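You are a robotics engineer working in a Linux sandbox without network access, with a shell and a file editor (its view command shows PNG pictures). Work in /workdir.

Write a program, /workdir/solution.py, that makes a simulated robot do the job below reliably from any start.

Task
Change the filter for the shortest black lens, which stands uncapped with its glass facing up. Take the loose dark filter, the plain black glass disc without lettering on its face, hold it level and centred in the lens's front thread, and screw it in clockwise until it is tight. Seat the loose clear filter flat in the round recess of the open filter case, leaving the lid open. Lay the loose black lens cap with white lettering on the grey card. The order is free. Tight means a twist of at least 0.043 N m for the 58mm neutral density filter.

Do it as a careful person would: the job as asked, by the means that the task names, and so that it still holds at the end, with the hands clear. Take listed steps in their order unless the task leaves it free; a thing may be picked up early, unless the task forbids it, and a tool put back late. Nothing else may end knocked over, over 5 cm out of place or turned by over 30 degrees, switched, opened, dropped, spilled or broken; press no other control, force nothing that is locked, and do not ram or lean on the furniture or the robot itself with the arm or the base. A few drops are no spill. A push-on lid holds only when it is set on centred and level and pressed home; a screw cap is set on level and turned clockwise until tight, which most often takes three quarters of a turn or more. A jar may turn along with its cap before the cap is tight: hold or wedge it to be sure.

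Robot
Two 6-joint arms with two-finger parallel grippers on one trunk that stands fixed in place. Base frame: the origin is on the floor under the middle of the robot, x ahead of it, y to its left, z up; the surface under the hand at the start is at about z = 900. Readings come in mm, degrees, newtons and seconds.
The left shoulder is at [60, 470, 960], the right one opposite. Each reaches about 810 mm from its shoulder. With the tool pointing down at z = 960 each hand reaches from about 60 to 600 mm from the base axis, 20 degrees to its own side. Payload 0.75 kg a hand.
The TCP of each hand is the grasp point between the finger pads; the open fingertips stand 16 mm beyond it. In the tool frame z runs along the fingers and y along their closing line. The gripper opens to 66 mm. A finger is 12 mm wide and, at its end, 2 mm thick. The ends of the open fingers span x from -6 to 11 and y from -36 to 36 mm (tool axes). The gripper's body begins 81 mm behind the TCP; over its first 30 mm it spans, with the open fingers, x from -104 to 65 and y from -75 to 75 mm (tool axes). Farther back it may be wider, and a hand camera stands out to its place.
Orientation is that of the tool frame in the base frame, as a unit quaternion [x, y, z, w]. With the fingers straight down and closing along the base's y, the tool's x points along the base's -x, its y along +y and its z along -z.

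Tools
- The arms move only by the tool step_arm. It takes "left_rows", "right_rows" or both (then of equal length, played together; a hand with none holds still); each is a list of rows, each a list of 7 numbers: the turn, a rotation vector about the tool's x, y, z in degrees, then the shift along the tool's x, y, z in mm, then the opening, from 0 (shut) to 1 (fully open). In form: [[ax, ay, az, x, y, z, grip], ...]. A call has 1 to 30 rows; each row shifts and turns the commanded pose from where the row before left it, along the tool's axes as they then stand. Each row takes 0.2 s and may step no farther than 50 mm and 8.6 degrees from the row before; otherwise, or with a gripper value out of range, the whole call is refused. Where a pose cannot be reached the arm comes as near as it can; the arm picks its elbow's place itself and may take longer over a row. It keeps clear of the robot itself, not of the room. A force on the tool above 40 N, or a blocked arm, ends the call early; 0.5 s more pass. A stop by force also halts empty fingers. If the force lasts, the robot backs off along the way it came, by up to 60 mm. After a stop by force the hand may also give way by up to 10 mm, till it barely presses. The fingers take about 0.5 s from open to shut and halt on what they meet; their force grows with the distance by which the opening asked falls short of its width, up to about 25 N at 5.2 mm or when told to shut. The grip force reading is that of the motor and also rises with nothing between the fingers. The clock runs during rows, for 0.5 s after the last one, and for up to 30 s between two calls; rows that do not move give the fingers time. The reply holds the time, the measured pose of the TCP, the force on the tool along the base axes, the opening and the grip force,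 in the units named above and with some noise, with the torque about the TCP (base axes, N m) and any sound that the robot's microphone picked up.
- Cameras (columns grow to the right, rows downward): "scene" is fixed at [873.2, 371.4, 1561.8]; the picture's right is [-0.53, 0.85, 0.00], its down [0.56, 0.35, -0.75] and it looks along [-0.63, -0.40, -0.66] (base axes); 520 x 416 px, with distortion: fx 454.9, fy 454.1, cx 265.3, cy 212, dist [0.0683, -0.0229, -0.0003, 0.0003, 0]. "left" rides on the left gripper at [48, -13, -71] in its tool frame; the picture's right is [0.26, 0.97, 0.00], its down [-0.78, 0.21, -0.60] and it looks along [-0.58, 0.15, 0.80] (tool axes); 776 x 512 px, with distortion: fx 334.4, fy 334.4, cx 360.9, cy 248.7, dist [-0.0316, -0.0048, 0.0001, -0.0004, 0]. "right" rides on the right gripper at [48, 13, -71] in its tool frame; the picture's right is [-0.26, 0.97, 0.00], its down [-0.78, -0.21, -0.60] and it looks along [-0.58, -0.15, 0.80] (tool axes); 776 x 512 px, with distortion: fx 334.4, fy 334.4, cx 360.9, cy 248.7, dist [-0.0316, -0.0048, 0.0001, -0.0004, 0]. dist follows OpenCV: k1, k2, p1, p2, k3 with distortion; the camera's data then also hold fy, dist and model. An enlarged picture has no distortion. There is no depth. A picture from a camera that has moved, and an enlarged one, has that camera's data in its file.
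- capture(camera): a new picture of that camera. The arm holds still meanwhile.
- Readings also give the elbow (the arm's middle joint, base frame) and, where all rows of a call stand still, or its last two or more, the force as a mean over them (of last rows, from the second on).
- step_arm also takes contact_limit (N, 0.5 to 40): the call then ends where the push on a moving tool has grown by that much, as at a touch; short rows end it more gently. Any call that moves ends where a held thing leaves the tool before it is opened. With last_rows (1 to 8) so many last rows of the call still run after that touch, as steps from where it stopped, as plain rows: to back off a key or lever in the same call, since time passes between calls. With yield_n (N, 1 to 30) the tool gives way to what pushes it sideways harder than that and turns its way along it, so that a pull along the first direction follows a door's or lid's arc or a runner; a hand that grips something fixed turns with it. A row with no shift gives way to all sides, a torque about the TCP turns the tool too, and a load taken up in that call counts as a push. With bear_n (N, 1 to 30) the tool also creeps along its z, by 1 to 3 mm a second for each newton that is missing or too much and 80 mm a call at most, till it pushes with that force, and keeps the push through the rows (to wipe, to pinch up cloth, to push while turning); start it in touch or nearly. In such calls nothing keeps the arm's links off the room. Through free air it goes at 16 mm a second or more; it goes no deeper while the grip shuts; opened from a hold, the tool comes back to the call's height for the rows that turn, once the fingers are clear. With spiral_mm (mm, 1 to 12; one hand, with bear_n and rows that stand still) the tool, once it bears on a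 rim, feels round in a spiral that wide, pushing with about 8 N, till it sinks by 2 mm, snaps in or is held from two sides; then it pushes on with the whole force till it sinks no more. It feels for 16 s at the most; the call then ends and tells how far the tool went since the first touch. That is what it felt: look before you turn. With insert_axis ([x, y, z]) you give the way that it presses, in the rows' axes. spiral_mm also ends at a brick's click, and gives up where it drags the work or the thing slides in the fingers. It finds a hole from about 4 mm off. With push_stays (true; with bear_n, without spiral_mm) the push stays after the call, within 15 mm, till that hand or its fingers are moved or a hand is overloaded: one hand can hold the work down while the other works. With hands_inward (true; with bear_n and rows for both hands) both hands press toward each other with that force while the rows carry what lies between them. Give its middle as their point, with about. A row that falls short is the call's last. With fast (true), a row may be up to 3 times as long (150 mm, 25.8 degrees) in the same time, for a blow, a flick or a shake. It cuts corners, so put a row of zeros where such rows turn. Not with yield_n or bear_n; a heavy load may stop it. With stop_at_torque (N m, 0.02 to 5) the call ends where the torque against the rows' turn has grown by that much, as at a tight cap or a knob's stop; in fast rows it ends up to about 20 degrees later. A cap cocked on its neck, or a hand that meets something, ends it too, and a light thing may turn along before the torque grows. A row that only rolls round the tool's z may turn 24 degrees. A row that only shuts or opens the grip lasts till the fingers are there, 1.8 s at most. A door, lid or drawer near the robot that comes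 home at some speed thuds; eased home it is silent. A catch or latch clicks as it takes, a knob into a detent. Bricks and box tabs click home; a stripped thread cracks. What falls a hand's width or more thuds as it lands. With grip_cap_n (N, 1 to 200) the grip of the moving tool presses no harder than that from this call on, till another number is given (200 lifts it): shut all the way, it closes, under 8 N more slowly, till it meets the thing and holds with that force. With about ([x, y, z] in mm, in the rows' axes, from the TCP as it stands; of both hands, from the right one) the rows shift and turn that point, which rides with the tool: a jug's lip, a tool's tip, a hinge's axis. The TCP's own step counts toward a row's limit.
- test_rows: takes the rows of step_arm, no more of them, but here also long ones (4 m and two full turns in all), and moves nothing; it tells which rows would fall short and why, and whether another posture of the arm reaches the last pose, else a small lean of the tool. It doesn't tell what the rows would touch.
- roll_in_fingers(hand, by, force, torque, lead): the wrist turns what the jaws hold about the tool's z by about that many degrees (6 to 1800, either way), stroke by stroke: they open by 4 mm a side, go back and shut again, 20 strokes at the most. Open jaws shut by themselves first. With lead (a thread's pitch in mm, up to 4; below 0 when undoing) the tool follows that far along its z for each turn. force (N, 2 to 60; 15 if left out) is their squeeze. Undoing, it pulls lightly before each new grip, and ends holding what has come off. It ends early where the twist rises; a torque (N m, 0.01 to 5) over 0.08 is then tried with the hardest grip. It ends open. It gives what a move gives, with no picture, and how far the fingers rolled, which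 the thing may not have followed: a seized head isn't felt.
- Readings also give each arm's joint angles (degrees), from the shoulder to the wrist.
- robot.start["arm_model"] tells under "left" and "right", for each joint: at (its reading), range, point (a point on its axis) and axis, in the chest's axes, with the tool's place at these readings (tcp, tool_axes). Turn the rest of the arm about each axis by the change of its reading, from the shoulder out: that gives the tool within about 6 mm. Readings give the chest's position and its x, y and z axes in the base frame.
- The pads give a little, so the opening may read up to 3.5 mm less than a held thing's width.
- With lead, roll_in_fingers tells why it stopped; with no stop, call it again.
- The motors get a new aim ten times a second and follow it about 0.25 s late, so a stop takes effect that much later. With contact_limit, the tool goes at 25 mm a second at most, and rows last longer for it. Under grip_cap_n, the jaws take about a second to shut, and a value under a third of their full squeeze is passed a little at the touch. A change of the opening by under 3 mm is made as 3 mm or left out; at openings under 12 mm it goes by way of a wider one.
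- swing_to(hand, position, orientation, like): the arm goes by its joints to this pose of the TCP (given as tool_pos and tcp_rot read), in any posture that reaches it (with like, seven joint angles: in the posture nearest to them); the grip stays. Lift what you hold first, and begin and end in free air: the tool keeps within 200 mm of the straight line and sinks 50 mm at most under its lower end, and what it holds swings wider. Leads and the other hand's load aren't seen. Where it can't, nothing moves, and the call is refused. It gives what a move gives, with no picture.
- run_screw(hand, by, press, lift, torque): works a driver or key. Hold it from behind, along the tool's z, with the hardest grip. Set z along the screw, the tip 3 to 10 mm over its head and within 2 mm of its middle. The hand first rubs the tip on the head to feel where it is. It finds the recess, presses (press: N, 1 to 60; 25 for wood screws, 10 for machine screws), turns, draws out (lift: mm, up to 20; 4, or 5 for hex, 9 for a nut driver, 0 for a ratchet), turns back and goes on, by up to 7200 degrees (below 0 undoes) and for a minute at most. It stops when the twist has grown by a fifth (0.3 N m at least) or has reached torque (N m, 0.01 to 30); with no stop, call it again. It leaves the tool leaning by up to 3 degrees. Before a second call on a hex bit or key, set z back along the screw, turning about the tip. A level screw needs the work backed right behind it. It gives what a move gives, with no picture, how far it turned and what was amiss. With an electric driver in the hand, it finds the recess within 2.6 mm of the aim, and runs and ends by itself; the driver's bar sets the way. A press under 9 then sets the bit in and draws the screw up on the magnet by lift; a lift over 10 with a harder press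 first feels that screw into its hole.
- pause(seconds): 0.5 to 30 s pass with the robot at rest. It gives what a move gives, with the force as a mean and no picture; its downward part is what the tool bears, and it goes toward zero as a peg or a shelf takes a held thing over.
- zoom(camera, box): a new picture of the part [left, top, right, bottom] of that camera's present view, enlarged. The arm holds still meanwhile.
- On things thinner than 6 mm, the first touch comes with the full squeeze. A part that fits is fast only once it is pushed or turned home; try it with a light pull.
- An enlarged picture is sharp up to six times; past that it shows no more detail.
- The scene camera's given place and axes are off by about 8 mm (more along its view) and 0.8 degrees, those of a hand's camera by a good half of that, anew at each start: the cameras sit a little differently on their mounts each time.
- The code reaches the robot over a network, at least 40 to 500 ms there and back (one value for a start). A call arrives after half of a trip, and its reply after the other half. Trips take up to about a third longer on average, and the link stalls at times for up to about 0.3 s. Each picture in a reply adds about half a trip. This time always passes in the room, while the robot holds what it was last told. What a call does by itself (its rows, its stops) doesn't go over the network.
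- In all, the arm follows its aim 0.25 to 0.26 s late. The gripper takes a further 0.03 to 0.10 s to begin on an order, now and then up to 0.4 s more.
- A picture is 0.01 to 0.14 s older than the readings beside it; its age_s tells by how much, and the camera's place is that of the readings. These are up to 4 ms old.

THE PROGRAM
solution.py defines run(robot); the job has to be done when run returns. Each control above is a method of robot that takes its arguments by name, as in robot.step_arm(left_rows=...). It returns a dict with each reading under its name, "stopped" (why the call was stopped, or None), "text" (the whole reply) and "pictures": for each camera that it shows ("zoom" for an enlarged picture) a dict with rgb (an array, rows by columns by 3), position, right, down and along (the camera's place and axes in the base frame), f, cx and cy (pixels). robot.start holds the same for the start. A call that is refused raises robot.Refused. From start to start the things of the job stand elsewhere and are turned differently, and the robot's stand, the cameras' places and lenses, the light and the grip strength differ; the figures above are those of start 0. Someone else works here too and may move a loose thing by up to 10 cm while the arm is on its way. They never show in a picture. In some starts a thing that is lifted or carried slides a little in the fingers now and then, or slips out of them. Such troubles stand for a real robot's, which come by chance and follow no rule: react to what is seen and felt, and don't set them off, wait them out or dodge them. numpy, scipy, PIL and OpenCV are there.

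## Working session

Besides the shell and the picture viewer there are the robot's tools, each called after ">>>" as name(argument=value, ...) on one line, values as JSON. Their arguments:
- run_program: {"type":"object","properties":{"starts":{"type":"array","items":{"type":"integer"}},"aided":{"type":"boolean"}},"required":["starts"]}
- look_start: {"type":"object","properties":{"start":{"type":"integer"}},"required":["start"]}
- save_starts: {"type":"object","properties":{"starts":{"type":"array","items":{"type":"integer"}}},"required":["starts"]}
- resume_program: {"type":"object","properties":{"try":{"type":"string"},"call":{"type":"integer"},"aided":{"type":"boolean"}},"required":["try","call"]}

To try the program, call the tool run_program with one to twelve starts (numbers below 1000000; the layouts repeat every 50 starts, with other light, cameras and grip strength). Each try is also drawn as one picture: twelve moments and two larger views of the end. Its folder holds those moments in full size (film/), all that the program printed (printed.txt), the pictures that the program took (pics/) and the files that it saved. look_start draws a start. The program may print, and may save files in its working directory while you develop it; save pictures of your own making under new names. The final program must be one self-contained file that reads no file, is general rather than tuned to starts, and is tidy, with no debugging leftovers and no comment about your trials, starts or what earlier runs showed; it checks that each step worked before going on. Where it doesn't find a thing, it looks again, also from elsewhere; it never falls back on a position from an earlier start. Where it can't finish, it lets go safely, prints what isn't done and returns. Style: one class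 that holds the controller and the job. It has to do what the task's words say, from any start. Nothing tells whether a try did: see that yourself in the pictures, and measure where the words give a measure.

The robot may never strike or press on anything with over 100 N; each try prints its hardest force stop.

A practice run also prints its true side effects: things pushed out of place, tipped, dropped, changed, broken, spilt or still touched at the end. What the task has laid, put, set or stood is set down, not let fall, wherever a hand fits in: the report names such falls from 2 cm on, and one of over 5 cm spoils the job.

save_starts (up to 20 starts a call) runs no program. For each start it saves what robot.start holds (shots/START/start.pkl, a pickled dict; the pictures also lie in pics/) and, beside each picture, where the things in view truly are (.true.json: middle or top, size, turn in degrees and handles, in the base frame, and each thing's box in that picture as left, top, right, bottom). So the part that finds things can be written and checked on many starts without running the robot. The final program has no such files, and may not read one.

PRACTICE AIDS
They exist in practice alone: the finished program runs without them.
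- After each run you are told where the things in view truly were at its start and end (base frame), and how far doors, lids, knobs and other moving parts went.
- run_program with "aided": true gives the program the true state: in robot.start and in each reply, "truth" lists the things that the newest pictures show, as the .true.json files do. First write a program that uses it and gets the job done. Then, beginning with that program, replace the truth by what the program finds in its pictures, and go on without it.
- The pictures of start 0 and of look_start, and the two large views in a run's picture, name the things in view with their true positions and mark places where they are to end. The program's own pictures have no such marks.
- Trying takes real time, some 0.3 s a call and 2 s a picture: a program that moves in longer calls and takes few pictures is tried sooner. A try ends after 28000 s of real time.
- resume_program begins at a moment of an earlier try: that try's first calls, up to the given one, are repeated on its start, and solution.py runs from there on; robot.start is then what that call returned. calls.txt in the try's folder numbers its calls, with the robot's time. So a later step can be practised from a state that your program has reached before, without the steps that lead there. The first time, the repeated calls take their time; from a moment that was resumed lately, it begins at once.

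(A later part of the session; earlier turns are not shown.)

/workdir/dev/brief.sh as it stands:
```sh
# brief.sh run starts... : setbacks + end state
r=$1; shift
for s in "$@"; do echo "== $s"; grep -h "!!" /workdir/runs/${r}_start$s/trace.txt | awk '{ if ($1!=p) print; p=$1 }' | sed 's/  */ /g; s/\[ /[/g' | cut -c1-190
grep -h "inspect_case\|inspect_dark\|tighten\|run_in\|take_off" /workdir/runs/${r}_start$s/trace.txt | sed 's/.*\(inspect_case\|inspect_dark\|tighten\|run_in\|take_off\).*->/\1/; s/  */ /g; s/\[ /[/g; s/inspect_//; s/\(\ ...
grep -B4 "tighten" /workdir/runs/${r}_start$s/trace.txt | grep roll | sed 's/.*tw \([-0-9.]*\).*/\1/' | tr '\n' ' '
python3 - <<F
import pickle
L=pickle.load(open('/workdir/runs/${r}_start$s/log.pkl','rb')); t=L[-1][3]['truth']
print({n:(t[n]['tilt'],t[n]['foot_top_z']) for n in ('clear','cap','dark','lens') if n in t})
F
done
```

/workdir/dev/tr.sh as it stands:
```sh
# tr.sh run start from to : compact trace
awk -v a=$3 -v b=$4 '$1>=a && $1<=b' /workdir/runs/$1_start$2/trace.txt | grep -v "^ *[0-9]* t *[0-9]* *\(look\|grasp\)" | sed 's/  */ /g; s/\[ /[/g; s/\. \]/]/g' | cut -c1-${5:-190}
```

>>> run_program(starts=[0,6,7,14,27,28,42,44,13,25], aided=true)

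```text
start 0: the program ran to its end; ended at 853 s after 579 calls; force stops 0; side effects: none; picture: runs/046_start0/film.png
truly, at the start (base frame, mm): standard prime lens middle [380.0, -120.0, 936.0], turned -90.0 degrees; 58mm UV filter middle [405.0, 121.0, 903.0], turned 66.0 degrees; 58mm UV filter case top [511.0, 247.0, 903.0], turned -131.0 degrees; standard prime front cap middle [284.0, -168.0, 904.0], turned -169.0 degrees; plastic grey card middle [530.0, -71.0, 901.0], turned 84.0 degrees; standard lens focus ring middle [380.0, -120.0, 949.0], turned to 0.0 degrees (shut 0.0, open 110.0); standard prime rear cap middle [380.0, -120.0, 907.0], turned -90.0 degrees; 58mm neutral density filter middle [450.0, -220.0, 903.0], turned -90.0 degrees; 58mm UV filter case lid middle [451.0, 298.0, 905.0], turned to 175.0 degrees (shut 0.0, open 175.0); 58mm UV filter case middle [511.0, 247.0, 904.0], turned -131.0 degrees
truly, at the end (base frame, mm): standard prime lens middle [378.0, -122.0, 936.0], turned -100.0 degrees; 58mm UV filter middle [504.0, 249.0, 907.0], turned -169.0 degrees; 58mm UV filter case top [504.0, 249.0, 903.0], turned -131.0 degrees; standard prime front cap middle [529.0, -71.0, 906.0], turned 163.0 degrees; plastic grey card middle [530.0, -71.0, 901.0], turned 84.0 degrees; 58mm UV filter case lid middle [444.0, 301.0, 905.0], turned to 175.0 degrees (shut 0.0, open 175.0); 58mm UV filter case middle [504.0, 249.0, 904.0], turned -131.0 degrees; standard prime focus switch middle [376.0, -160.0, 931.0], slid to 0.0 (shut 0.0, open 4.0); 58mm neutral density filter middle [378.0, -122.0, 965.0], turned 20.0 degrees; standard lens focus ring middle [378.0, -122.0, 949.0], turned to 0.0 degrees (shut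 0.0, open 110.0); standard prime rear cap middle [378.0, -122.0, 907.0], turned -100.0 degrees
truly, parts that move: standard lens focus ring turns from 0 (shut) to 110 (open) degrees: 0 at the start, 0 to 0 on the way, 0 at the end; 58mm UV filter case lid turns from 0 (shut) to 175 (open) degrees: 175 at the start, 173.7 to 175 on the way, 175 at the end; 58mm polarizing filter case lid turns from 0 (shut) to 175 (open) degrees: -0 at the start, -0 to -0 on the way, -0 at the end; 58mm polarizer ring turns from 0 (shut) to 360 (open) degrees: 0 at the start, 0 to 0 on the way, 0 at the end; 82mm UV filter case lid turns from 0 (shut) to 175 (open) degrees: -0 at the start, -0 to -0 on the way, -0 at the end; 58mm neutral density filter case lid turns from 0 (shut) to 175 (open) degrees: -0 at the start, -0 to -0 on the way, -0 at the end; 77mm polarizing filter case lid turns from 0 (shut) to 175 (open) degrees: -0 at the start, -0 to -0 on the way, -0 at the end; 77mm polarizer ring turns from 0 (shut) to 360 (open) degrees: -0 at the start, -0 to -0 on the way, -0 at the end
Trying to seat the clear filter in the case: the clear filter doesn't sink into the recess

start 6: the program ran to its end; ended at 585 s after 319 calls; force stops 0; side effects: none; picture: runs/046_start6/film.png
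truly, at the start (base frame, mm): standard prime lens middle [380.0, -120.0, 936.0], turned -90.0 degrees; 58mm UV filter middle [386.0, 68.0, 903.0], turned 127.0 degrees; 58mm UV filter case top [473.0, 218.0, 903.0], turned 10.0 degrees; standard prime front cap middle [451.0, -327.0, 904.0], turned 140.0 degrees; plastic grey card middle [522.0, 65.0, 901.0], turned -106.0 degrees; standard lens focus ring middle [380.0, -120.0, 949.0], turned to 0.0 degrees (shut 0.0, open 110.0); standard prime rear cap middle [380.0, -120.0, 907.0], turned -90.0 degrees; 58mm UV filter case lid middle [486.0, 140.0, 905.0], turned to 175.0 degrees (shut 0.0, open 175.0); 58mm UV filter case middle [473.0, 218.0, 904.0], turned 10.0 degrees; 58mm neutral density filter middle [450.0, -220.0, 903.0], turned -90.0 degrees
truly, at the end (base frame, mm): standard prime lens middle [377.0, -121.0, 936.0], turned -107.0 degrees; 58mm UV filter middle [473.0, 218.0, 907.0], turned 147.0 degrees; 58mm UV filter case top [473.0, 218.0, 903.0], turned 10.0 degrees; standard prime front cap middle [522.0, 65.0, 906.0], turned -151.0 degrees; plastic grey card middle [522.0, 65.0, 901.0], turned -106.0 degrees; standard prime focus switch middle [371.0, -158.0, 931.0], slid to 0.0 (shut 0.0, open 4.0); 58mm UV filter case middle [473.0, 218.0, 904.0], turned 10.0 degrees; 58mm neutral density filter middle [377.0, -121.0, 965.0], turned -3.0 degrees; standard lens focus ring middle [377.0, -121.0, 949.0], turned to 0.0 degrees (shut 0.0, open 110.0); standard prime rear cap middle [377.0, -121.0, 907.0], turned -107.0 degrees
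truly, parts that move: standard lens focus ring turns from 0 (shut) to 110 (open) degrees: 0 at the start, 0 to 0 on the way, 0 at the end; 58mm UV filter case lid turns from 0 (shut) to 175 (open) degrees: 175 at the start, 175 to 175 on the way, 175 at the end; 58mm polarizing filter case lid turns from 0 (shut) to 175 (open) degrees: -0 at the start, -0 to -0 on the way, -0 at the end; 58mm polarizer ring turns from 0 (shut) to 360 (open) degrees: 0 at the start, 0 to 0 on the way, 0 at the end; 82mm UV filter case lid turns from 0 (shut) to 175 (open) degrees: -0 at the start, -0 to -0 on the way, -0 at the end; 58mm neutral density filter case lid turns from 0 (shut) to 175 (open) degrees: -0 at the start, -0 to -0 on the way, -0 at the end; 77mm polarizing filter case lid turns from 0 (shut) to 175 (open) degrees: -0 at the start, -0 to -0 on the way, -0 at the end; 77mm polarizer ring turns from 0 (shut) to 360 (open) degrees: -0 at the start, -0 to -0 on the way, -0 at the end

start 7: the program ran to its end; ended at 517 s after 311 calls; force stops 0; side effects: none; picture: runs/046_start7/film.png
truly, at the start (base frame, mm): standard prime lens middle [430.0, -170.0, 936.0], turned -90.0 degrees; 58mm UV filter middle [437.0, 18.0, 903.0], turned -26.0 degrees; 58mm UV filter case top [446.0, 128.0, 903.0], turned -73.0 degrees; standard prime front cap middle [326.0, -211.0, 904.0], turned -39.0 degrees; plastic grey card middle [563.0, -152.0, 901.0], turned -158.0 degrees; standard lens focus ring middle [430.0, -170.0, 949.0], turned to 0.0 degrees (shut 0.0, open 110.0); standard prime rear cap middle [430.0, -170.0, 907.0], turned -90.0 degrees; 58mm neutral density filter middle [500.0, -270.0, 903.0], turned -90.0 degrees; 58mm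 UV filter case middle [446.0, 128.0, 904.0], turned -73.0 degrees; 58mm UV filter case lid middle [371.0, 105.0, 905.0], turned to 175.0 degrees (shut 0.0, open 175.0); 58mm neutral density filter case lid middle [700.0, -277.0, 922.0], turned to -0.0 degrees (shut 0.0, open 175.0); 58mm neutral density filter case middle [702.0, -276.0, 913.0], turned -71.0 degrees
truly, at the end (base frame, mm): standard prime lens middle [427.0, -173.0, 936.0], turned -99.0 degrees; 58mm UV filter middle [446.0, 128.0, 907.0], turned 13.0 degrees; 58mm UV filter case top [446.0, 128.0, 903.0], turned -73.0 degrees; standard prime front cap middle [562.0, -152.0, 906.0], turned -82.0 degrees; plastic grey card middle [564.0, -152.0, 901.0], turned -158.0 degrees; 58mm neutral density filter middle [427.0, -173.0, 965.0], turned 6.0 degrees; standard lens focus ring middle [427.0, -173.0, 949.0], turned to 0.0 degrees (shut 0.0, open 110.0); standard prime rear cap middle [427.0, -173.0, 907.0], turned -99.0 degrees; 58mm UV filter case lid middle [371.0, 105.0, 905.0], turned to 175.0 degrees (shut 0.0, open 175.0)
truly, parts that move: standard lens focus ring turns from 0 (shut) to 110 (open) degrees: 0 at the start, 0 to 0 on the way, 0 at the end; 58mm UV filter case lid turns from 0 (shut) to 175 (open) degrees: 175 at the start, 175 to 175 on the way, 175 at the end; 58mm neutral density filter case lid turns from 0 (shut) to 175 (open) degrees: -0 at the start, -0 to -0 on the way, -0 at the end; 58mm polarizing filter case lid turns from 0 (shut) to 175 (open) degrees: -0 at the start, -0 to -0 on the way, -0 at the end; 58mm polarizer ring turns from 0 (shut) to 360 (open) degrees: 0 at the start, 0 to 0 on the way, 0 at the end; 82mm UV filter case lid turns from 0 (shut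) to 175 (open) degrees: -0 at the start, -0 to -0 on the way, -0 at the end; 77mm polarizing filter case lid turns from 0 (shut) to 175 (open) degrees: -0 at the start, -0 to -0 on the way, -0 at the end; 77mm polarizer ring turns from 0 (shut) to 360 (open) degrees: -0 at the start, -0 to -0 on the way, -0 at the end

start 14: the program ran to its end; ended at 689 s after 358 calls; force stops 0; side effects: none; picture: runs/046_start14/film.png
truly, at the start (base frame, mm): standard prime lens middle [380.0, -70.0, 936.0], turned -90.0 degrees; 58mm UV filter middle [376.0, 163.0, 903.0], turned 23.0 degrees; 58mm UV filter case top [515.0, 309.0, 903.0], turned 44.0 degrees; standard prime front cap middle [331.0, -345.0, 904.0], turned 155.0 degrees; plastic grey card middle [509.0, -28.0, 901.0], turned -161.0 degrees; standard lens focus ring middle [380.0, -70.0, 949.0], turned to 0.0 degrees (shut 0.0, open 110.0); standard prime rear cap middle [380.0, -70.0, 907.0], turned -90.0 degrees; 58mm neutral density filter middle [450.0, -170.0, 903.0], turned -90.0 degrees; 58mm UV filter case middle [515.0, 309.0, 904.0], turned 44.0 degrees; 58mm UV filter case lid middle [570.0, 253.0, 905.0], turned to 175.0 degrees (shut 0.0, open 175.0); 58mm neutral density filter case lid middle [650.0, -177.0, 922.0], turned to -0.0 degrees (shut 0.0, open 175.0); 58mm neutral density filter case middle [652.0, -176.0, 913.0], turned -71.0 degrees
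truly, at the end (base frame, mm): standard prime lens middle [376.0, -71.0, 936.0], turned -107.0 degrees; 58mm UV filter middle [515.0, 309.0, 907.0], turned 63.0 degrees; 58mm UV filter case top [515.0, 309.0, 903.0], turned 44.0 degrees; standard prime front cap middle [508.0, -28.0, 906.0], turned 171.0 degrees; plastic grey card middle [509.0, -28.0, 901.0], turned -161.0 degrees; 58mm UV filter case middle [515.0, 309.0, 904.0], turned 44.0 degrees; 58mm UV filter case lid middle [570.0, 253.0, 905.0], turned to 175.0 degrees (shut 0.0, open 175.0)
truly, parts that move: standard lens focus ring turns from 0 (shut) to 110 (open) degrees: 0 at the start, 0 to 0 on the way, 0 at the end; 58mm UV filter case lid turns from 0 (shut) to 175 (open) degrees: 175 at the start, 175 to 175 on the way, 175 at the end; 58mm neutral density filter case lid turns from 0 (shut) to 175 (open) degrees: -0 at the start, -0 to -0 on the way, -0 at the end; 58mm polarizing filter case lid turns from 0 (shut) to 175 (open) degrees: -0 at the start, -0 to -0 on the way, -0 at the end; 58mm polarizer ring turns from 0 (shut) to 360 (open) degrees: 0 at the start, 0 to 0 on the way, 0 at the end; 82mm UV filter case lid turns from 0 (shut) to 175 (open) degrees: -0 at the start, -0 to -0 on the way, -0 at the end; standard prime focus switch slides from 0 (shut) to 4 (open) mm: 0 at the start, 0 to 0 on the way, 0 at the end; 77mm polarizing filter case lid turns from 0 (shut) to 175 (open) degrees: -0 at the start, -0 to -0 on the way, -0 at the end
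Trying to lay the cap on the card: a thing isn't where it was expected
Trying to screw in the dark filter: the dark has slipped out
Trying to screw in the dark filter: the dark is no longer where it was

start 27: the program ran to its end; ended at 458 s after 282 calls; force stops 0; side effects: none; picture: runs/046_start27/film.png
truly, at the start (base frame, mm): standard prime lens middle [380.0, -20.0, 936.0], turned -90.0 degrees; 58mm UV filter middle [395.0, 182.0, 903.0], turned 69.0 degrees; 58mm UV filter case top [452.0, 383.0, 903.0], turned 50.0 degrees; standard prime front cap middle [302.0, -126.0, 904.0], turned -16.0 degrees; plastic grey card middle [616.0, 138.0, 901.0], turned 178.0 degrees; standard lens focus ring middle [380.0, -20.0, 949.0], turned to 0.0 degrees (shut 0.0, open 110.0); standard prime rear cap middle [380.0, -20.0, 907.0], turned -90.0 degrees; 58mm neutral density filter middle [450.0, -120.0, 903.0], turned -90.0 degrees; 58mm UV filter case middle [452.0, 383.0, 904.0], turned 50.0 degrees; 58mm UV filter case lid middle [512.0, 332.0, 905.0], turned to 175.0 degrees (shut 0.0, open 175.0); 58mm neutral density filter case lid middle [650.0, -127.0, 922.0], turned to -0.0 degrees (shut 0.0, open 175.0); 58mm neutral density filter case middle [652.0, -126.0, 913.0], turned -71.0 degrees
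truly, at the end (base frame, mm): standard prime lens middle [361.0, -45.0, 936.0], turned -105.0 degrees; 58mm UV filter middle [452.0, 383.0, 907.0], turned 113.0 degrees; 58mm UV filter case top [452.0, 383.0, 903.0], turned 50.0 degrees; standard prime front cap middle [615.0, 138.0, 906.0], turned -8.0 degrees; plastic grey card middle [616.0, 138.0, 901.0], turned 178.0 degrees; 58mm UV filter case middle [452.0, 383.0, 904.0], turned 50.0 degrees; 58mm UV filter case lid middle [512.0, 332.0, 905.0], turned to 175.0 degrees (shut 0.0, open 175.0)
truly, parts that move: standard lens focus ring turns from 0 (shut) to 110 (open) degrees: 0 at the start, 0 to 0 on the way, 0 at the end; 58mm UV filter case lid turns from 0 (shut) to 175 (open) degrees: 175 at the start, 175 to 175 on the way, 175 at the end; 58mm neutral density filter case lid turns from 0 (shut) to 175 (open) degrees: -0 at the start, -0 to -0 on the way, -0 at the end; 58mm polarizing filter case lid turns from 0 (shut) to 175 (open) degrees: -0 at the start, -0 to -0 on the way, -0 at the end; 58mm polarizer ring turns from 0 (shut) to 360 (open) degrees: 0 at the start, 0 to 0 on the way, 0 at the end; 82mm UV filter case lid turns from 0 (shut) to 175 (open) degrees: -0 at the start, -0 to -0 on the way, -0 at the end; 77mm polarizing filter case lid turns from 0 (shut) to 175 (open) degrees: -0 at the start, -0 to -0 on the way, -0 at the end; 77mm polarizer ring turns from 0 (shut) to 360 (open) degrees: -0 at the start, -0 to -0 on the way, -0 at the end

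start 28: the program ran to its end; ended at 673 s after 348 calls; force stops 0; side effects: none; picture: runs/046_start28/film.png
truly, at the start (base frame, mm): standard prime lens middle [380.0, -220.0, 936.0], turned -90.0 degrees; 58mm UV filter middle [408.0, 0.0, 903.0], turned -63.0 degrees; 58mm UV filter case top [414.0, 268.0, 903.0], turned 66.0 degrees; standard prime front cap middle [272.0, -339.0, 904.0], turned 66.0 degrees; plastic grey card middle [615.0, -93.0, 901.0], turned 161.0 degrees; standard lens focus ring middle [380.0, -220.0, 949.0], turned to 0.0 degrees (shut 0.0, open 110.0); standard prime rear cap middle [380.0, -220.0, 907.0], turned -90.0 degrees; 58mm neutral density filter middle [450.0, -320.0, 903.0], turned -90.0 degrees; 58mm UV filter case middle [414.0, 268.0, 904.0], turned 66.0 degrees; 58mm UV filter case lid middle [486.0, 236.0, 905.0], turned to 175.0 degrees (shut 0.0, open 175.0); 58mm neutral density filter case lid middle [650.0, -327.0, 922.0], turned to -0.0 degrees (shut 0.0, open 175.0); 58mm neutral density filter case middle [652.0, -326.0, 913.0], turned -71.0 degrees
truly, at the end (base frame, mm): standard prime lens middle [380.0, -220.0, 936.0], turned -100.0 degrees; 58mm UV filter middle [416.0, 269.0, 907.0], turned -84.0 degrees; 58mm UV filter case top [416.0, 270.0, 903.0], turned 65.0 degrees; standard prime front cap middle [615.0, -95.0, 906.0], turned 71.0 degrees; plastic grey card middle [615.0, -93.0, 901.0], turned 161.0 degrees; 58mm neutral density filter middle [380.0, -220.0, 965.0], turned 3.0 degrees; standard lens focus ring middle [380.0, -220.0, 949.0], turned to 0.0 degrees (shut 0.0, open 110.0); 58mm UV filter case middle [416.0, 270.0, 904.0], turned 65.0 degrees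; standard prime rear cap middle [380.0, -220.0, 907.0], turned -100.0 degrees; 58mm UV filter case lid middle [487.0, 236.0, 905.0], turned to 175.0 degrees (shut 0.0, open 175.0)
truly, parts that move: standard lens focus ring turns from 0 (shut) to 110 (open) degrees: 0 at the start, 0 to 0 on the way, 0 at the end; 58mm UV filter case lid turns from 0 (shut) to 175 (open) degrees: 175 at the start, 175 to 175 on the way, 175 at the end; 58mm neutral density filter case lid turns from 0 (shut) to 175 (open) degrees: -0 at the start, -0 to -0 on the way, -0 at the end; 58mm polarizing filter case lid turns from 0 (shut) to 175 (open) degrees: -0 at the start, -0 to -0 on the way, -0 at the end; 58mm polarizer ring turns from 0 (shut) to 360 (open) degrees: 0 at the start, 0 to 0 on the way, 0 at the end; 82mm UV filter case lid turns from 0 (shut) to 175 (open) degrees: -0 at the start, -0 to -0 on the way, -0 at the end; 77mm polarizing filter case lid turns from 0 (shut) to 175 (open) degrees: -0 at the start, -0 to -0 on the way, -0 at the end; 77mm polarizer ring turns from 0 (shut) to 360 (open) degrees: -0 at the start, -0 to -0 on the way, -0 at the end
Trying to seat the clear filter in the case: the clear is out of this hand's reach

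start 42: the program ran to its end; ended at 531 s after 338 calls; force stops 0; side effects: none; picture: runs/046_start42/film.png
truly, at the start (base frame, mm): standard prime lens middle [430.0, -170.0, 936.0], turned -90.0 degrees; 58mm UV filter middle [431.0, 18.0, 903.0], turned -65.0 degrees; 58mm UV filter case top [540.0, 270.0, 903.0], turned -72.0 degrees; standard prime front cap middle [335.0, -272.0, 904.0], turned -137.0 degrees; plastic grey card middle [566.0, -95.0, 901.0], turned 91.0 degrees; standard lens focus ring middle [430.0, -170.0, 949.0], turned to 0.0 degrees (shut 0.0, open 110.0); standard prime rear cap middle [430.0, -170.0, 907.0], turned -90.0 degrees; 58mm UV filter case lid middle [465.0, 246.0, 905.0], turned to 175.0 degrees (shut 0.0, open 175.0); 58mm neutral density filter middle [500.0, -270.0, 903.0], turned -90.0 degrees; 58mm UV filter case middle [540.0, 270.0, 904.0], turned -72.0 degrees
truly, at the end (base frame, mm): standard prime lens middle [428.0, -172.0, 936.0], turned -105.0 degrees; 58mm UV filter middle [540.0, 270.0, 907.0], turned -37.0 degrees; 58mm UV filter case top [539.0, 270.0, 903.0], turned -72.0 degrees; standard prime front cap middle [565.0, -95.0, 906.0], turned -136.0 degrees; plastic grey card middle [566.0, -95.0, 901.0], turned 91.0 degrees; 58mm UV filter case lid middle [464.0, 246.0, 905.0], turned to 175.0 degrees (shut 0.0, open 175.0); 58mm neutral density filter middle [428.0, -172.0, 965.0], turned 1.0 degrees; standard lens focus ring middle [428.0, -172.0, 949.0], turned to 0.0 degrees (shut 0.0, open 110.0); standard prime rear cap middle [428.0, -172.0, 907.0], turned -105.0 degrees; 58mm UV filter case middle [540.0, 270.0, 904.0], turned -72.0 degrees
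truly, parts that move: standard lens focus ring turns from 0 (shut) to 110 (open) degrees: 0 at the start, 0 to 0 on the way, 0 at the end; 58mm UV filter case lid turns from 0 (shut) to 175 (open) degrees: 175 at the start, 175 to 175 on the way, 175 at the end; 58mm polarizing filter case lid turns from 0 (shut) to 175 (open) degrees: -0 at the start, -0 to -0 on the way, -0 at the end; 58mm polarizer ring turns from 0 (shut) to 360 (open) degrees: 0 at the start, 0 to 0 on the way, 0 at the end; 58mm neutral density filter case lid turns from 0 (shut) to 175 (open) degrees: -0 at the start, -0 to -0 on the way, -0 at the end; 82mm UV filter case lid turns from 0 (shut) to 175 (open) degrees: -0 at the start, -0 to -0 on the way, -0 at the end; 77mm polarizing filter case lid turns from 0 (shut) to 175 (open) degrees: -0 at the start, -0 to -0 on the way, -0 at the end; 77mm polarizer ring turns from 0 (shut) to 360 (open) degrees: -0 at the start, -0 to -0 on the way, -0 at the end

start 44: the program ran to its end; ended at 788 s after 414 calls; force stops 0; side effects: none; picture: runs/046_start44/film.png
truly, at the start (base frame, mm): standard prime lens middle [380.0, 80.0, 936.0], turned -90.0 degrees; 58mm UV filter middle [372.0, 279.0, 903.0], turned -84.0 degrees; 58mm UV filter case top [381.0, 446.0, 903.0], turned -39.0 degrees; standard prime front cap middle [289.0, -141.0, 904.0], turned 45.0 degrees; plastic grey card middle [613.0, 160.0, 901.0], turned 13.0 degrees; 58mm UV filter case lid middle [331.0, 385.0, 905.0], turned to 175.0 degrees (shut 0.0, open 175.0); standard lens focus ring middle [380.0, 80.0, 949.0], turned to 0.0 degrees (shut 0.0, open 110.0); 58mm UV filter case middle [381.0, 446.0, 904.0], turned -39.0 degrees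; standard prime rear cap middle [380.0, 80.0, 907.0], turned -90.0 degrees; 58mm neutral density filter middle [450.0, -20.0, 903.0], turned -90.0 degrees
truly, at the end (base frame, mm): standard prime lens middle [380.0, 83.0, 936.0], turned -99.0 degrees; 58mm UV filter middle [381.0, 446.0, 907.0], turned -34.0 degrees; 58mm UV filter case top [381.0, 446.0, 903.0], turned -39.0 degrees; standard prime front cap middle [613.0, 161.0, 906.0], turned 83.0 degrees; plastic grey card middle [614.0, 159.0, 901.0], turned 13.0 degrees; 58mm UV filter case lid middle [331.0, 385.0, 905.0], turned to 175.0 degrees (shut 0.0, open 175.0); 58mm UV filter case middle [381.0, 446.0, 904.0], turned -39.0 degrees; 58mm neutral density filter middle [380.0, 83.0, 965.0], turned -35.0 degrees; standard lens focus ring middle [380.0, 83.0, 949.0], turned to 0.0 degrees (shut 0.0, open 110.0)
truly, parts that move: 58mm UV filter case lid turns from 0 (shut) to 175 (open) degrees: 175 at the start, 175 to 175 on the way, 175 at the end; standard lens focus ring turns from 0 (shut) to 110 (open) degrees: 0 at the start, 0 to 0 on the way, 0 at the end; 58mm neutral density filter case lid turns from 0 (shut) to 175 (open) degrees: -0 at the start, -0 to -0 on the way, -0 at the end; 77mm polarizing filter case lid turns from 0 (shut) to 175 (open) degrees: -0 at the start, -0 to -0 on the way, -0 at the end; 77mm polarizer ring turns from 0 (shut) to 360 (open) degrees: -0 at the start, -0 to -0 on the way, -0 at the end; 58mm polarizing filter case lid turns from 0 (shut) to 175 (open) degrees: -0 at the start, -0 to -0 on the way, -0 at the end; 58mm polarizer ring turns from 0 (shut) to 360 (open) degrees: 0 at the start, 0 to 0 on the way, 0 at the end; 77mm UV filter case lid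 turns from 0 (shut) to 175 (open) degrees: -0 at the start, -0 to -0 on the way, -0 at the end
Trying to seat the clear filter in the case: a thing isn't where it was expected
Trying to screw in the dark filter: the dark has slipped out

start 13: the program ran to its end; ended at 666 s after 418 calls; force stops 0; side effects: none; picture: runs/046_start13/film.png
truly, at the start (base frame, mm): standard prime lens middle [380.0, -20.0, 936.0], turned -90.0 degrees; 58mm UV filter middle [388.0, 173.0, 903.0], turned 67.0 degrees; 58mm UV filter case top [381.0, 304.0, 903.0], turned -108.0 degrees; standard prime front cap middle [386.0, -198.0, 904.0], turned -55.0 degrees; plastic grey card middle [576.0, 122.0, 901.0], turned 109.0 degrees; standard lens focus ring middle [380.0, -20.0, 949.0], turned to 0.0 degrees (shut 0.0, open 110.0); standard prime rear cap middle [380.0, -20.0, 907.0], turned -90.0 degrees; 58mm neutral density filter middle [450.0, -120.0, 903.0], turned -90.0 degrees; 58mm UV filter case lid middle [306.0, 328.0, 905.0], turned to 175.0 degrees (shut 0.0, open 175.0); 58mm UV filter case middle [381.0, 304.0, 904.0], turned -108.0 degrees; 58mm neutral density filter case lid middle [650.0, -127.0, 922.0], turned to -0.0 degrees (shut 0.0, open 175.0); 58mm neutral density filter case middle [652.0, -126.0, 913.0], turned -71.0 degrees
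truly, at the end (base frame, mm): standard prime lens middle [358.0, -46.0, 936.0], turned 148.0 degrees; 58mm UV filter middle [381.0, 304.0, 907.0], turned 108.0 degrees; 58mm UV filter case top [381.0, 304.0, 903.0], turned -108.0 degrees; standard prime front cap middle [575.0, 122.0, 906.0], turned -47.0 degrees; plastic grey card middle [576.0, 122.0, 901.0], turned 109.0 degrees; 58mm UV filter case lid middle [306.0, 328.0, 905.0], turned to 175.0 degrees (shut 0.0, open 175.0); 58mm UV filter case middle [381.0, 304.0, 904.0], turned -108.0 degrees
truly, parts that move: standard lens focus ring turns from 0 (shut) to 110 (open) degrees: 0 at the start, 0 to 0 on the way, 0 at the end; 58mm UV filter case lid turns from 0 (shut) to 175 (open) degrees: 175 at the start, 175 to 175 on the way, 175 at the end; 58mm neutral density filter case lid turns from 0 (shut) to 175 (open) degrees: -0 at the start, -0 to -0 on the way, -0 at the end; 58mm polarizing filter case lid turns from 0 (shut) to 175 (open) degrees: -0 at the start, -0 to -0 on the way, -0 at the end; 58mm polarizer ring turns from 0 (shut) to 360 (open) degrees: 0 at the start, 0 to 0 on the way, 0 at the end; 77mm polarizing filter case lid turns from 0 (shut) to 175 (open) degrees: -0 at the start, -0 to -0 on the way, -0 at the end; 77mm polarizer ring turns from 0 (shut) to 360 (open) degrees: -0 at the start, -0 to -0 on the way, -0 at the end; standard prime focus switch slides from 0 (shut) to 4 (open) mm: 0 at the start, 0 to 0 on the way, 0 at the end
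Trying to lay the cap on the card: the cap has slipped out
Trying to seat the clear filter in the case: a thing isn't where it was expected

start 25: the program ran to its end; ended at 446 s after 271 calls; force stops 0; side effects: none; picture: runs/046_start25/film.png
truly, at the start (base frame, mm): standard prime lens middle [380.0, -70.0, 936.0], turned -90.0 degrees; 58mm UV filter middle [407.0, 134.0, 903.0], turned -131.0 degrees; 58mm UV filter case top [477.0, 399.0, 903.0], turned 122.0 degrees; standard prime front cap middle [299.0, -298.0, 904.0], turned -150.0 degrees; plastic grey card middle [541.0, -31.0, 901.0], turned 126.0 degrees; standard lens focus ring middle [380.0, -70.0, 949.0], turned to 0.0 degrees (shut 0.0, open 110.0); standard prime rear cap middle [380.0, -70.0, 907.0], turned -90.0 degrees; 58mm neutral density filter middle [450.0, -170.0, 903.0], turned -90.0 degrees; 58mm UV filter case middle [477.0, 399.0, 904.0], turned 122.0 degrees; 58mm neutral density filter case lid middle [650.0, -177.0, 922.0], turned to -0.0 degrees (shut 0.0, open 175.0); 58mm neutral density filter case middle [652.0, -176.0, 913.0], turned -71.0 degrees
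truly, at the end (base frame, mm): standard prime lens middle [377.0, -70.0, 936.0], turned -113.0 degrees; 58mm UV filter middle [477.0, 399.0, 907.0], turned -93.0 degrees; 58mm UV filter case top [477.0, 399.0, 903.0], turned 122.0 degrees; standard prime front cap middle [539.0, -31.0, 906.0], turned -159.0 degrees; plastic grey card middle [541.0, -31.0, 901.0], turned 126.0 degrees; 58mm UV filter case middle [476.0, 399.0, 904.0], turned 122.0 degrees; 58mm UV filter case lid middle [544.0, 441.0, 905.0], turned to 175.0 degrees (shut 0.0, open 175.0)
truly, parts that move: standard lens focus ring turns from 0 (shut) to 110 (open) degrees: 0 at the start, 0 to 0 on the way, 0 at the end; 58mm neutral density filter case lid turns from 0 (shut) to 175 (open) degrees: -0 at the start, -0 to -0 on the way, -0 at the end; 58mm UV filter case lid turns from 0 (shut) to 175 (open) degrees: 175 at the start, 175 to 175 on the way, 175 at the end; 58mm polarizing filter case lid turns from 0 (shut) to 175 (open) degrees: -0 at the start, -0 to -0 on the way, -0 at the end; 58mm polarizer ring turns from 0 (shut) to 360 (open) degrees: 0 at the start, 0 to 0 on the way, 0 at the end; 82mm UV filter case lid turns from 0 (shut) to 175 (open) degrees: -0 at the start, -0 to -0 on the way, -0 at the end; 77mm polarizing filter case lid turns from 0 (shut) to 175 (open) degrees: -0 at the start, -0 to -0 on the way, -0 at the end; 77mm polarizer ring turns from 0 (shut) to 360 (open) degrees: -0 at the start, -0 to -0 on the way, -0 at the end
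```

```bash
cd /workdir; sh dev/brief.sh 046 0 6 7 14 27 28 42 44 13 25 | cut -c1-420; grep -h way_round runs/046_start*/trace.txt | sed 's/  */ /g; s/\[ /[/g' | cut -c1-200
```

```text
== 0
316 t 462 seat_clear [198] -> !! the clear filter doesn't sink into the recess 
case [1.1 -0.1 0. ] [1.1 -0.3 0. ] ;case [-0.2 0.7 0. ] [-0.2 0.8 -0. ] ;case [-0.6 -0.5 0. ] [-0.7 -0.4 -0. ] ;case [0.4 1.1 0. ] [0.4 0.9 -0. ] ;case [-0.4 -1.2 0. ] [-0.6 -1.2 0. ] ;case [0.6 -0.9 -0. ] [0.4 -1. 0. ] ;case [2. -1.2 0. ] [1.5 -0.7 0. ] ;case [0.9 -0.5 0. ] [0.8 -0.6 0. ] ;case [-0.5 1.1 0. ] [-0.6 1. 0. ] ;case [0.1 0. 0. ] [0.1 0.1 -0. ] ;run_in 329.3;dark [0.2 0.1 -0.7] ;run_in 658.6;dark [0.1 -0
0.098 0.211 0.151 {'clear': (0, [903.0, 910.0]), 'cap': (0, [902.0, 910.0]), 'dark': (0, [962.0, 969.0]), 'lens': (0, [908.0, 963.0])}
== 6
case [-0.4 -0.4 0. ] [-0.4 -0.1 0. ] ;run_in 329.5;dark [0.1 -0. -0.7] ;run_in 658.4;dark [0. -0.1 -1.5] ;tighten False 738.0;dark [0.1 0. -1.6] ;tighten True 749.3;dark [0. -0. -1.8] ;
0.084 0.117 0.113 0.140 0.190 0.176 {'clear': (0, [903.0, 910.0]), 'cap': (0, [902.0, 910.0]), 'dark': (0, [962.0, 969.0]), 'lens': (0, [908.0, 963.0])}
== 7
case [-0.1 -0.1 -0. ] [0.1 0.2 0. ] ;run_in 329.6;dark [0. 0. -1.1] ;run_in 659.2;dark [0. -0. -1.9] ;tighten True 727.9;dark [0.1 -0. -1.8] ;
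0.120 0.121 0.201 {'clear': (0, [903.0, 910.0]), 'cap': (0, [902.0, 910.0]), 'dark': (0, [962.0, 969.0]), 'lens': (0, [908.0, 963.0])}
== 14
 97 t 193 measure right cap [335.4 -345.1 900. ] [6] -> !! a thing isn't where it was expected 
216 t 432 screw_in_dark [32] -> !! the dark has slipped out 
230 t 456 locate right dark [9] -> !! the dark is no longer where it was 
case [0.4 -0.2 -0. ] [0.4 0.1 0. ] ;dark [6.9 2.4 0. ] ;take_off ;run_in 65.5;dark [0.2 -0. -0.1] ;run_in 395.0;dark [0.1 -0. -1.1] ;run_in 699.3;dark [-0.1 0.1 -2. ] ;tighten False 718.8;dark [-0.1 0. -1.9] ;tighten True 734.3;dark [0.3 -0.1 -1.6] ;
0.102 0.080 0.099 0.140 0.169 0.129 {'clear': (0, [903.0, 910.0]), 'cap': (0, [902.0, 910.0]), 'dark': (0, [962.0, 969.0]), 'lens': (0, [908.0, 963.0])}
== 27
case [0.4 0. -0. ] [0.3 0.3 0. ] ;dark [-0. -0.1 -1.3] ;run_in 329.3;dark [0. 0. -0.9] ;run_in 659.1;dark [-0. 0. -1.7] ;tighten True 734.5;dark [-0. -0. -1.7] ;
0.060 0.206 0.201 {'clear': (0, [903.0, 910.0]), 'cap': (0, [902.0, 910.0]), 'dark': (0, [962.0, 969.0]), 'lens': (0, [908.0, 963.0])}
== 28
143 t 288 pick right clear 8 [6] -> !! the clear is out of this hand's reach 
case [-1.1 -1.2 -0. ] [-0.9 -1.1 -0. ] ;case [0.6 1.2 0. ] [0.8 1.3 -0. ] ;case [-0.1 -0.7 0. ] [0. -0.4 0. ] ;run_in 329.5;dark [-0.1 -0. -0.8] ;run_in 658.9;dark [0.1 0. -1.3] ;tighten True 728.2;dark [0.1 0. -1.6] ;
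0.120 0.133 0.202 {'clear': (0, [903.0, 910.0]), 'cap': (0, [902.0, 910.0]), 'dark': (0, [962.0, 969.0]), 'lens': (0, [908.0, 963.0])}
== 42
case [0.1 -0.2 0. ] [0.1 0.2 0. ] ;run_in 329.6;dark [0. 0. -1.] ;run_in 659.3;dark [0.1 0.1 -1.8] ;tighten True 734.5;dark [0. -0. -1.9] ;
0.182 0.095 0.179 {'clear': (0, [903.0, 910.0]), 'cap': (0, [902.0, 910.0]), 'dark': (0, [962.0, 969.0]), 'lens': (0, [908.0, 963.0])}
== 44
165 t 329 measure left clear [374.8 280.7 900. ] [1] -> !! a thing isn't where it was expected 
246 t 477 set_down right [290. 0. 900.] [3] -> !! the dark has slipped out 
case [-0.1 0. 0. ] [-0. 0.4 -0. ] ;run_in 329.5;dark [0.2 0.1 -1. ] ;run_in 658.9;dark [0.2 -0. -1.5] ;tighten True 732.3;dark [0. 0.1 -2.3] ;
0.112 0.130 0.152 {'clear': (0, [903.0, 910.0]), 'cap': (0, [902.0, 910.0]), 'dark': (0, [962.0, 969.0]), 'lens': (0, [908.0, 963.0])}
== 13
117 t 201 carry right [290. -60. 912.] [1] -> !! the cap has slipped out tip [291.3 -58.4 955.9] tilt [-0. -0.3] q5 3 gap 21.1 Fz -3.5 tw -0.000
173 t 296 measure left clear [396.8 173.1 900. ] [1] -> !! a thing isn't where it was expected 
case [-0.1 -0.1 -0. ] [0. 0.1 -0. ] ;dark [-0. -0.1 -0.6] ;run_in 197.3;dark [0.1 0.1 -0.7] ;run_in 526.8;dark [0. -0.1 -1.3] ;run_in 630.5;dark [0.1 -0. -1.5] ;run_in 658.1;dark [0.3 -0. -1.2] ;tighten False 741.8;dark [0.2 -0.1 -1.5] ;tighten False 745.5;dark [-0. 0.1 -1.6] ;tighten True 890.6;dark [0. -0. -2.] ;
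0.058 -0.006 0.034 0.068 0.106 0.101 0.252 {'clear': (0, [903.0, 910.0]), 'cap': (0, [902.0, 910.0]), 'dark': (0, [962.0, 969.0]), 'lens': (0, [908.0, 963.0])}
== 25
case [0.5 -0.1 0. ] [0.5 0.1 0. ] ;run_in 329.5;dark [0. 0. -1.1] ;run_in 659.2;dark [0.2 -0.1 -1.7] ;tighten False 720.7;dark [0.1 -0. -1.8] ;tighten True 745.9;dark [-0. -0.1 -2. ] ;
0.110 0.131 0.149 0.170 0.061 0.149 {'clear': (0, [903.0, 910.0]), 'cap': (0, [902.0, 910.0]), 'dark': (0, [962.0, 969.0]), 'lens': (0, [908.0, 963.0])}
101 t 164 way_round right [524.1 -58.2 902. ] [0] -> [500. -290. 926.] [524.1 -58.2 926. ] sure True from [282. -156. 927.] lens [376. -111. 900.] lens[380, -120]/-90/0/908
144 t 235 way_round left [499.5 253.1 900. ] [0] -> [499.5 253.1 926. ] sure False from [393. 123. 925.] lens [376. -111. 900.] lens[380, -120]/-90/0/908
112 t 187 way_round right [290. -60. 900.] [0] -> sure False from [402. -212. 926.] lens [387. 10. 900.] lens[380, -20]/-90/0/908
145 t 246 way_round left [584.5 121.9 902. ] [0] -> sure False from [284. -49. 924.] lens [387. 10. 900.] lens[380, -20]/-90/0/908
196 t 329 way_round left [390. 303.7 900. ] [0] -> [390. 303.7 926. ] sure False from [357. 217. 923.] lens [387. 10. 900.] lens[380, -20]/-90/0/908
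116 t 229 way_round right [512.9 -28.2 902. ] [0] -> sure False from [341. -426. 927.] lens [374. -76. 900.] lens[380, -70]/-90/0/908
160 t 322 way_round left [509.4 291.7 900. ] [0] -> [509.4 291.7 926. ] sure False from [369. 147. 925.] lens [374. -76. 900.] lens[380, -70]/-90/0/908
 95 t 154 way_round right [538.1 -21.1 902. ] [0] -> sure False from [304. -288. 927.] lens [395. -87. 900.] lens[380, -70]/-90/0/908
132 t 219 way_round left [481.2 391.7 900. ] [0] -> [481.2 391.7 926. ] sure False from [412. 127. 924.] lens [395. -87. 900.] lens[380, -70]/-90/0/908
115 t 179 way_round left [605.9 133.1 902. ] [0] -> sure False from [296. -132. 922.] lens [375. -14. 900.] lens[380, -20]/-90/0/908
151 t 239 way_round left [443.7 379. 900. ] [0] -> [443.7 379. 926. ] sure False from [388. 176. 925.] lens [375. -14. 900.] lens[380, -20]/-90/0/908
113 t 221 way_round right [614.4 -86.7 902. ] [0] -> [320. -20. 926.] [614.4 -86.7 926. ] sure True from [277. -334. 926.] lens [384. -213. 900.] lens[380, -220]/-90/0/908
166 t 331 way_round left [412.3 269.4 900. ] [0] -> [412.3 269.4 926. ] sure False from [409. -1. 926.] lens [384. -213. 900.] lens[380, -220]/-90/0/908
124 t 204 way_round right [574.9 -107.8 902. ] [0] -> [350. 100. 926.] [574.9 -107.8 926. ] sure True from [344. -277. 926.] lens [441. -178. 900.] lens[430, -170]/-90/0/908
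174 t 277 way_round left [330. 40. 900.] [0] -> [330. 40. 926.] sure False from [433. 20. 927.] lens [441. -178. 900.] lens[430, -170]/-90/0/908
198 t 308 way_round left [537.9 275.1 900. ] [0] -> [537.9 275.1 926. ] sure True from [333. 37. 923.] lens [432. -171. 900.] lens[430, -170]/-90/0/908
136 t 268 way_round left [616. 161.6 902. ] [0] -> sure False from [294. -142. 925.] lens [382. 82. 900.] lens[380, 80]/-90/0/908
184 t 360 way_round left [382.1 447.1 900. ] [0] -> [382.1 447.1 926. ] sure False from [322. 292. 925.] lens [382. 82. 900.] lens[380, 80]/-90/0/908
243 t 463 way_round right [290. 0. 900.] [0] -> sure False from [445. -20. 924.] lens [384. 81. 900.] lens[380, 80]/-90/0/908
302 t 574 way_round right [290. 0. 900.] [0] -> [290. 0. 926.] sure True from [402. -5. 924.] lens [384. 82. 900.] lens[380, 80]/-90/0/908
117 t 216 way_round right [280. 0. 900.] [0] -> [290. -170. 948.] [280. 0. 948.] sure True from [460. -320. 926.] lens [381. -115. 900.] lens[380, -120]/-90/0/908
145 t 276 way_round left [521.4 67.9 902. ] [0] -> [521.4 67.9 926. ] sure True from [281. -7. 925.] lens [381. -119. 900.] lens[380, -120]/-90/0/908
181 t 331 way_round left [471.7 220.6 900. ] [0] -> [471.7 220.6 926. ] sure True from [387. 67. 927.] lens [381. -119. 900.] lens[380, -120]/-90/0/908
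105 t 177 way_round right [560.1 -153.4 902. ] [0] -> [440. -350. 926.] [560.1 -153.4 926. ] sure True from [328. -208. 927.] lens [430. -170. 900.] lens[430, -170]/-90/0/908
147 t 245 way_round left [330. 20. 900.] [0] -> [330. 20. 926.] sure False from [454. 20. 927.] lens [430. -170. 900.] lens[430, -170]/-90/0/908
171 t 280 way_round left [459. 131.4 900. ] [0] -> [459. 131.4 926. ] sure True from [330. 19. 927.] lens [442. -169. 900.] lens[430, -170]/-90/0/908
```

```bash
cd /workdir; sh dev/tr.sh 046 0 140 330 170 | grep -v "shut\|locate" | head -90
```

```text
144 t 235 measure left clear [394.7 126.1 922.8] [1] -> fit [394.84 125.98 923.11] up [0.03 0.28] sh 0.93 clear[405, 120]/66/0/923
144 t 235 check_hold left [1] -> foot [3.55 0.02 1.84]
144 t 235 pick left clear 0 [20] -> 
144 t 235 fetch clear left 0 left 4 left 8 [20] -> left 0 
144 t 235 way_round left [499.5 253.1 900] [0] -> [499.5 253.1 926] sure False from [393. 123. 925.] lens [376. -111. 900.] lens[380, -120]/-90/0/908
150 t 245 carry left [499.5 253.1 913] [4] -> tip [504.1 252.7 915.6] tilt [0.2 -0] q5 31 gap 58.7 Fz -1.0 tw 0.010
151 t 245 measure left case [499.5 253.1 900] [1] -> fit [500.26 253.09 900.02] up [-0.09 -0.16] sh 0.55 clear[512, 246]/-170/0/913 case[511, 247]/-131/0/900
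153 t 248 carry left [500. 253.2 908] [2] -> tip [503.2 254.2 909.6] tilt [-0.1 -0.1] q5 31 gap 58.7 Fz -3.8 tw -0.031
164 t 257 carry left [500. 253.2 905.1] [11] -> tip [503.8 253.5 907.6] tilt [-0. -0.1] q5 31 gap 58.7 Fz -2.2 tw 0.009
165 t 259 release left [1] -> tip [503.9 253.2 907.5] tilt [0. -0.1] q5 31 gap 66.0 Fz 3.2 tw 0.000
165 t 259 set_in_case left [499.5 253.1 900] [19] -> 
170 t 266 measure left case [499.5 253.1 900] [1] -> fit [499.17 253.53 899.19] up [-0.13 -0.26] sh 0.92 clear[511, 247]/-170/1/903 case[510, 247]/-131/0/900
173 t 272 measure left case [499.5 253.1 900] [1] -> fit [499.14 253.26 899.25] up [0.17 -0.13] sh 0.91 clear[511, 247]/-170/1/903 case[510, 247]/-131/0/900
173 t 272 inspect_case left [499.5 253.1 900] [8] -> [1.1 -0.1 0] [1.1 -0.3 0] 
178 t 281 measure left case [499.5 253.1 900] [1] -> fit [499.48 253.4 899.62] up [-0.2 -0.45] sh 0.75 clear[511, 247]/-170/1/903 case[510, 247]/-131/0/900
190 t 295 carry left [499.5 253.1 913] [2] -> tip [503.3 253.5 917] tilt [0.2 -0.1] q5 31 gap 58.7 Fz -2.4 tw -0.031
191 t 295 measure left case [499.5 253.1 900] [1] -> fit [499.36 253.48 899.8 ] up [-0.08 -0.08] sh 0.52 clear[511, 247]/-170/1/913 case[510, 247]/-131/0/900
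193 t 298 carry left [498.5 253.7 907.8] [2] -> tip [502.1 254.6 911] tilt [0. -0.2] q5 31 gap 58.7 Fz -2.6 tw -0.040
198 t 302 carry left [498.5 253.7 904.2] [5] -> tip [502.9 254.4 907.2] tilt [0.1 0.1] q5 31 gap 58.7 Fz -0.8 tw -0.035
199 t 303 release left [1] -> tip [503. 254.4 907.2] tilt [0.1 0.1] q5 31 gap 66.0 Fz -2.4 tw -0.057
199 t 303 set_in_case left [499.5 253.1 900] [11] -> 
204 t 310 measure left case [499.5 253.1 900] [1] -> fit [499.1 253.68 899.07] up [-0.14 -0.26] sh 0.89 clear[510, 248]/-170/0/903 case[510, 247]/-131/0/900
207 t 317 measure left case [499.5 253.1 900] [1] -> fit [498.77 253.27 899.36] up [0.2 -0.13] sh 0.89 clear[510, 248]/-170/0/903 case[510, 247]/-131/0/900
207 t 317 inspect_case left [499.5 253.1 900] [8] -> [-0.2 0.7 0] [-0.2 0.8 -0] 
212 t 322 measure left case [499.5 253.1 900] [1] -> fit [499.31 253.21 899.55] up [0.13 -0.03] sh 0.81 clear[510, 248]/-170/0/903 case[510, 247]/-131/0/900
217 t 330 carry left [499.5 253.1 913] [2] -> tip [499.4 251.1 915.1] tilt [-0.3 0.2] q5 -59 gap 58.8 Fz -3.6 tw -0.030
218 t 330 measure left case [499.5 253.1 900] [1] -> fit [499.57 253.62 899.71] up [-0.01 -0.08] sh 0.54 clear[510, 248]/-170/1/911 case[510, 248]/-130/0/900
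220 t 332 carry left [498.9 253.5 907.7] [2] -> tip [498.8 250.2 911.4] tilt [-0.1 0] q5 -59 gap 58.8 Fz -5.7 tw 0.041
224 t 335 carry left [498.9 253.5 904.1] [4] -> tip [499.3 250.2 908.1] tilt [0.1 0] q5 -59 gap 58.8 Fz -2.9 tw -0.019
225 t 337 release left [1] -> tip [499. 250. 908.1] tilt [0. 0.] q5 -59 gap 66.0 Fz 1.2 tw -0.028
225 t 337 set_in_case left [499.5 253.1 900] [10] -> 
230 t 347 measure left case [499.5 253.1 900] [1] -> fit [499.44 253.8 899.07] up [-0.2 -0.28] sh 0.89 clear[510, 247]/-170/0/903 case[510, 248]/-130/0/900
233 t 354 measure left case [499.5 253.1 900] [1] -> fit [499.03 253.89 899.45] up [0.17 -0.11] sh 0.93 clear[510, 247]/-170/0/903 case[510, 248]/-130/0/900
233 t 354 inspect_case left [499.5 253.1 900] [8] -> [-0.6 -0.5 0] [-0.7 -0.4 -0] 
238 t 363 measure left case [499.5 253.1 900] [1] -> fit [499.27 254.13 899.66] up [-0.15 -0.46] sh 0.81 clear[510, 247]/-170/0/903 case[510, 248]/-130/0/900
244 t 372 carry left [499.5 253.1 913] [2] -> tip [504. 253.1 916.7] tilt [0. 0.] q5 31 gap 58.7 Fz -1.5 tw -0.007
245 t 372 measure left case [499.5 253.1 900] [1] -> fit [499.52 254.13 899.82] up [-0.08 -0.04] sh 0.51 clear[511, 246]/-170/0/914 case[510, 248]/-130/0/900
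247 t 374 carry left [499.1 254.2 907.8] [2] -> tip [503. 254.2 910.5] tilt [0.1 0.1] q5 31 gap 58.7 Fz -2.3 tw 0.011
252 t 378 carry left [499.1 254.2 904.2] [5] -> tip [502.6 254.6 907.2] tilt [0. 0.1] q5 31 gap 58.7 Fz -0.3 tw -0.021
253 t 380 release left [1] -> tip [502.6 254.6 907.2] tilt [0. 0.1] q5 31 gap 66.0 Fz -1.4 tw 0.001
253 t 380 set_in_case left [499.5 253.1 900] [11] -> 
258 t 387 measure left case [499.5 253.1 900] [1] -> fit [498.9 253.78 899.15] up [-0.16 -0.27] sh 0.91 clear[510, 248]/-170/1/903 case[510, 247]/-130/0/900
261 t 394 measure left case [499.5 253.1 900] [1] -> fit [498.68 253.56 899.46] up [0.17 -0.12] sh 0.91 clear[510, 248]/-170/1/903 case[510, 247]/-130/0/900
261 t 394 inspect_case left [499.5 253.1 900] [8] -> [0.4 1.1 0] [0.4 0.9 -0] 
266 t 399 measure left case [499.5 253.1 900] [1] -> fit [499.08 253.18 899.57] up [0.16 -0.04] sh 0.80 clear[510, 248]/-170/1/903 case[510, 247]/-130/0/900
272 t 407 carry left [499.5 253.1 913] [3] -> tip [498.6 249.8 914.5] tilt [-0.2 0.3] q5 -59 gap 58.8 Fz -4.4 tw 0.034
273 t 407 measure left case [499.5 253.1 900] [1] -> fit [499.1 253.13 899.79] up [0.04 -0.04] sh 0.56 clear[509, 247]/-170/2/911 case[510, 247]/-131/0/900
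276 t 410 carry left [498.5 252.7 907.8] [3] -> tip [498.7 249.2 912] tilt [-0.1 -0] q5 -59 gap 58.8 Fz 1.9 tw 0.006
284 t 417 carry left [498.5 252.7 904.2] [8] -> tip [498.6 248.6 906.9] tilt [-0. -0.] q5 -58 gap 58.8 Fz -1.9 tw -0.023
285 t 419 release left [1] -> tip [498.9 248.6 906.8] tilt [0. -0.1] q5 -58 gap 66.0 Fz 3.6 tw 0.010
285 t 419 set_in_case left [499.5 253.1 900] [16] -> 
290 t 429 measure left case [499.5 253.1 900] [1] -> fit [498.39 253.96 899.42] up [-0.2 -0.27] sh 0.89 clear[509, 246]/-170/1/903 case[509, 247]/-131/0/900
293 t 436 measure left case [499.5 253.1 900] [1] -> fit [498.31 253.56 899.46] up [0.18 -0.11] sh 0.93 clear[509, 246]/-170/1/903 case[509, 247]/-131/0/900
293 t 436 inspect_case left [499.5 253.1 900] [8] -> [-0.4 -1.2 0] [-0.6 -1.2 0] 
298 t 441 measure left case [499.5 253.1 900] [1] -> fit [498.56 253.48 899.65] up [0.18 -0.02] sh 0.83 clear[509, 246]/-170/1/903 case[509, 247]/-131/0/900
304 t 450 carry left [499.5 253.1 913] [2] -> tip [498. 249.9 915.3] tilt [-0.1 -0] q5 -59 gap 58.8 Fz -5.2 tw -0.026
305 t 450 measure left case [499.5 253.1 900] [1] -> fit [497.93 252.9 899.72] up [0.18 0.01] sh 0.51 clear[509, 247]/-170/1/912 case[509, 247]/-131/0/900
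307 t 453 carry left [497.6 253.1 907.7] [2] -> tip [497.4 249.4 911] tilt [-0. 0.1] q5 -59 gap 58.8 Fz -3.5 tw 0.044
315 t 460 carry left [497.6 253.1 904.1] [8] -> tip [498.3 249.7 906.9] tilt [0.1 0] q5 -59 gap 58.8 Fz -2.8 tw -0.053
316 t 462 release left [1] -> tip [497.8 249.7 907] tilt [-0.1 0] q5 -59 gap 66.0 Fz -3.3 tw -0.026
316 t 462 set_in_case left [499.5 253.1 900] [14] -> 
316 t 462 seat_clear [198] -> !! the clear filter doesn't sink into the recess 
324 t 474 measure left case [496.6 253.7 900] [1] -> fit [497.44 254.27 899.19] up [-0.18 -0.27] sh 0.90 clear[509, 247]/-170/1/903 case[509, 248]/-131/0/900
327 t 481 measure left case [496.6 253.7 900] [1] -> fit [498.07 253.45 899.55] up [0.13 -0.06] sh 0.91 clear[509, 247]/-170/1/903 case[509, 248]/-131/0/900
327 t 481 inspect_case left [496.6 253.7 900] [6] -> [0.6 -0.9 -0] [0.4 -1. 0] 
```

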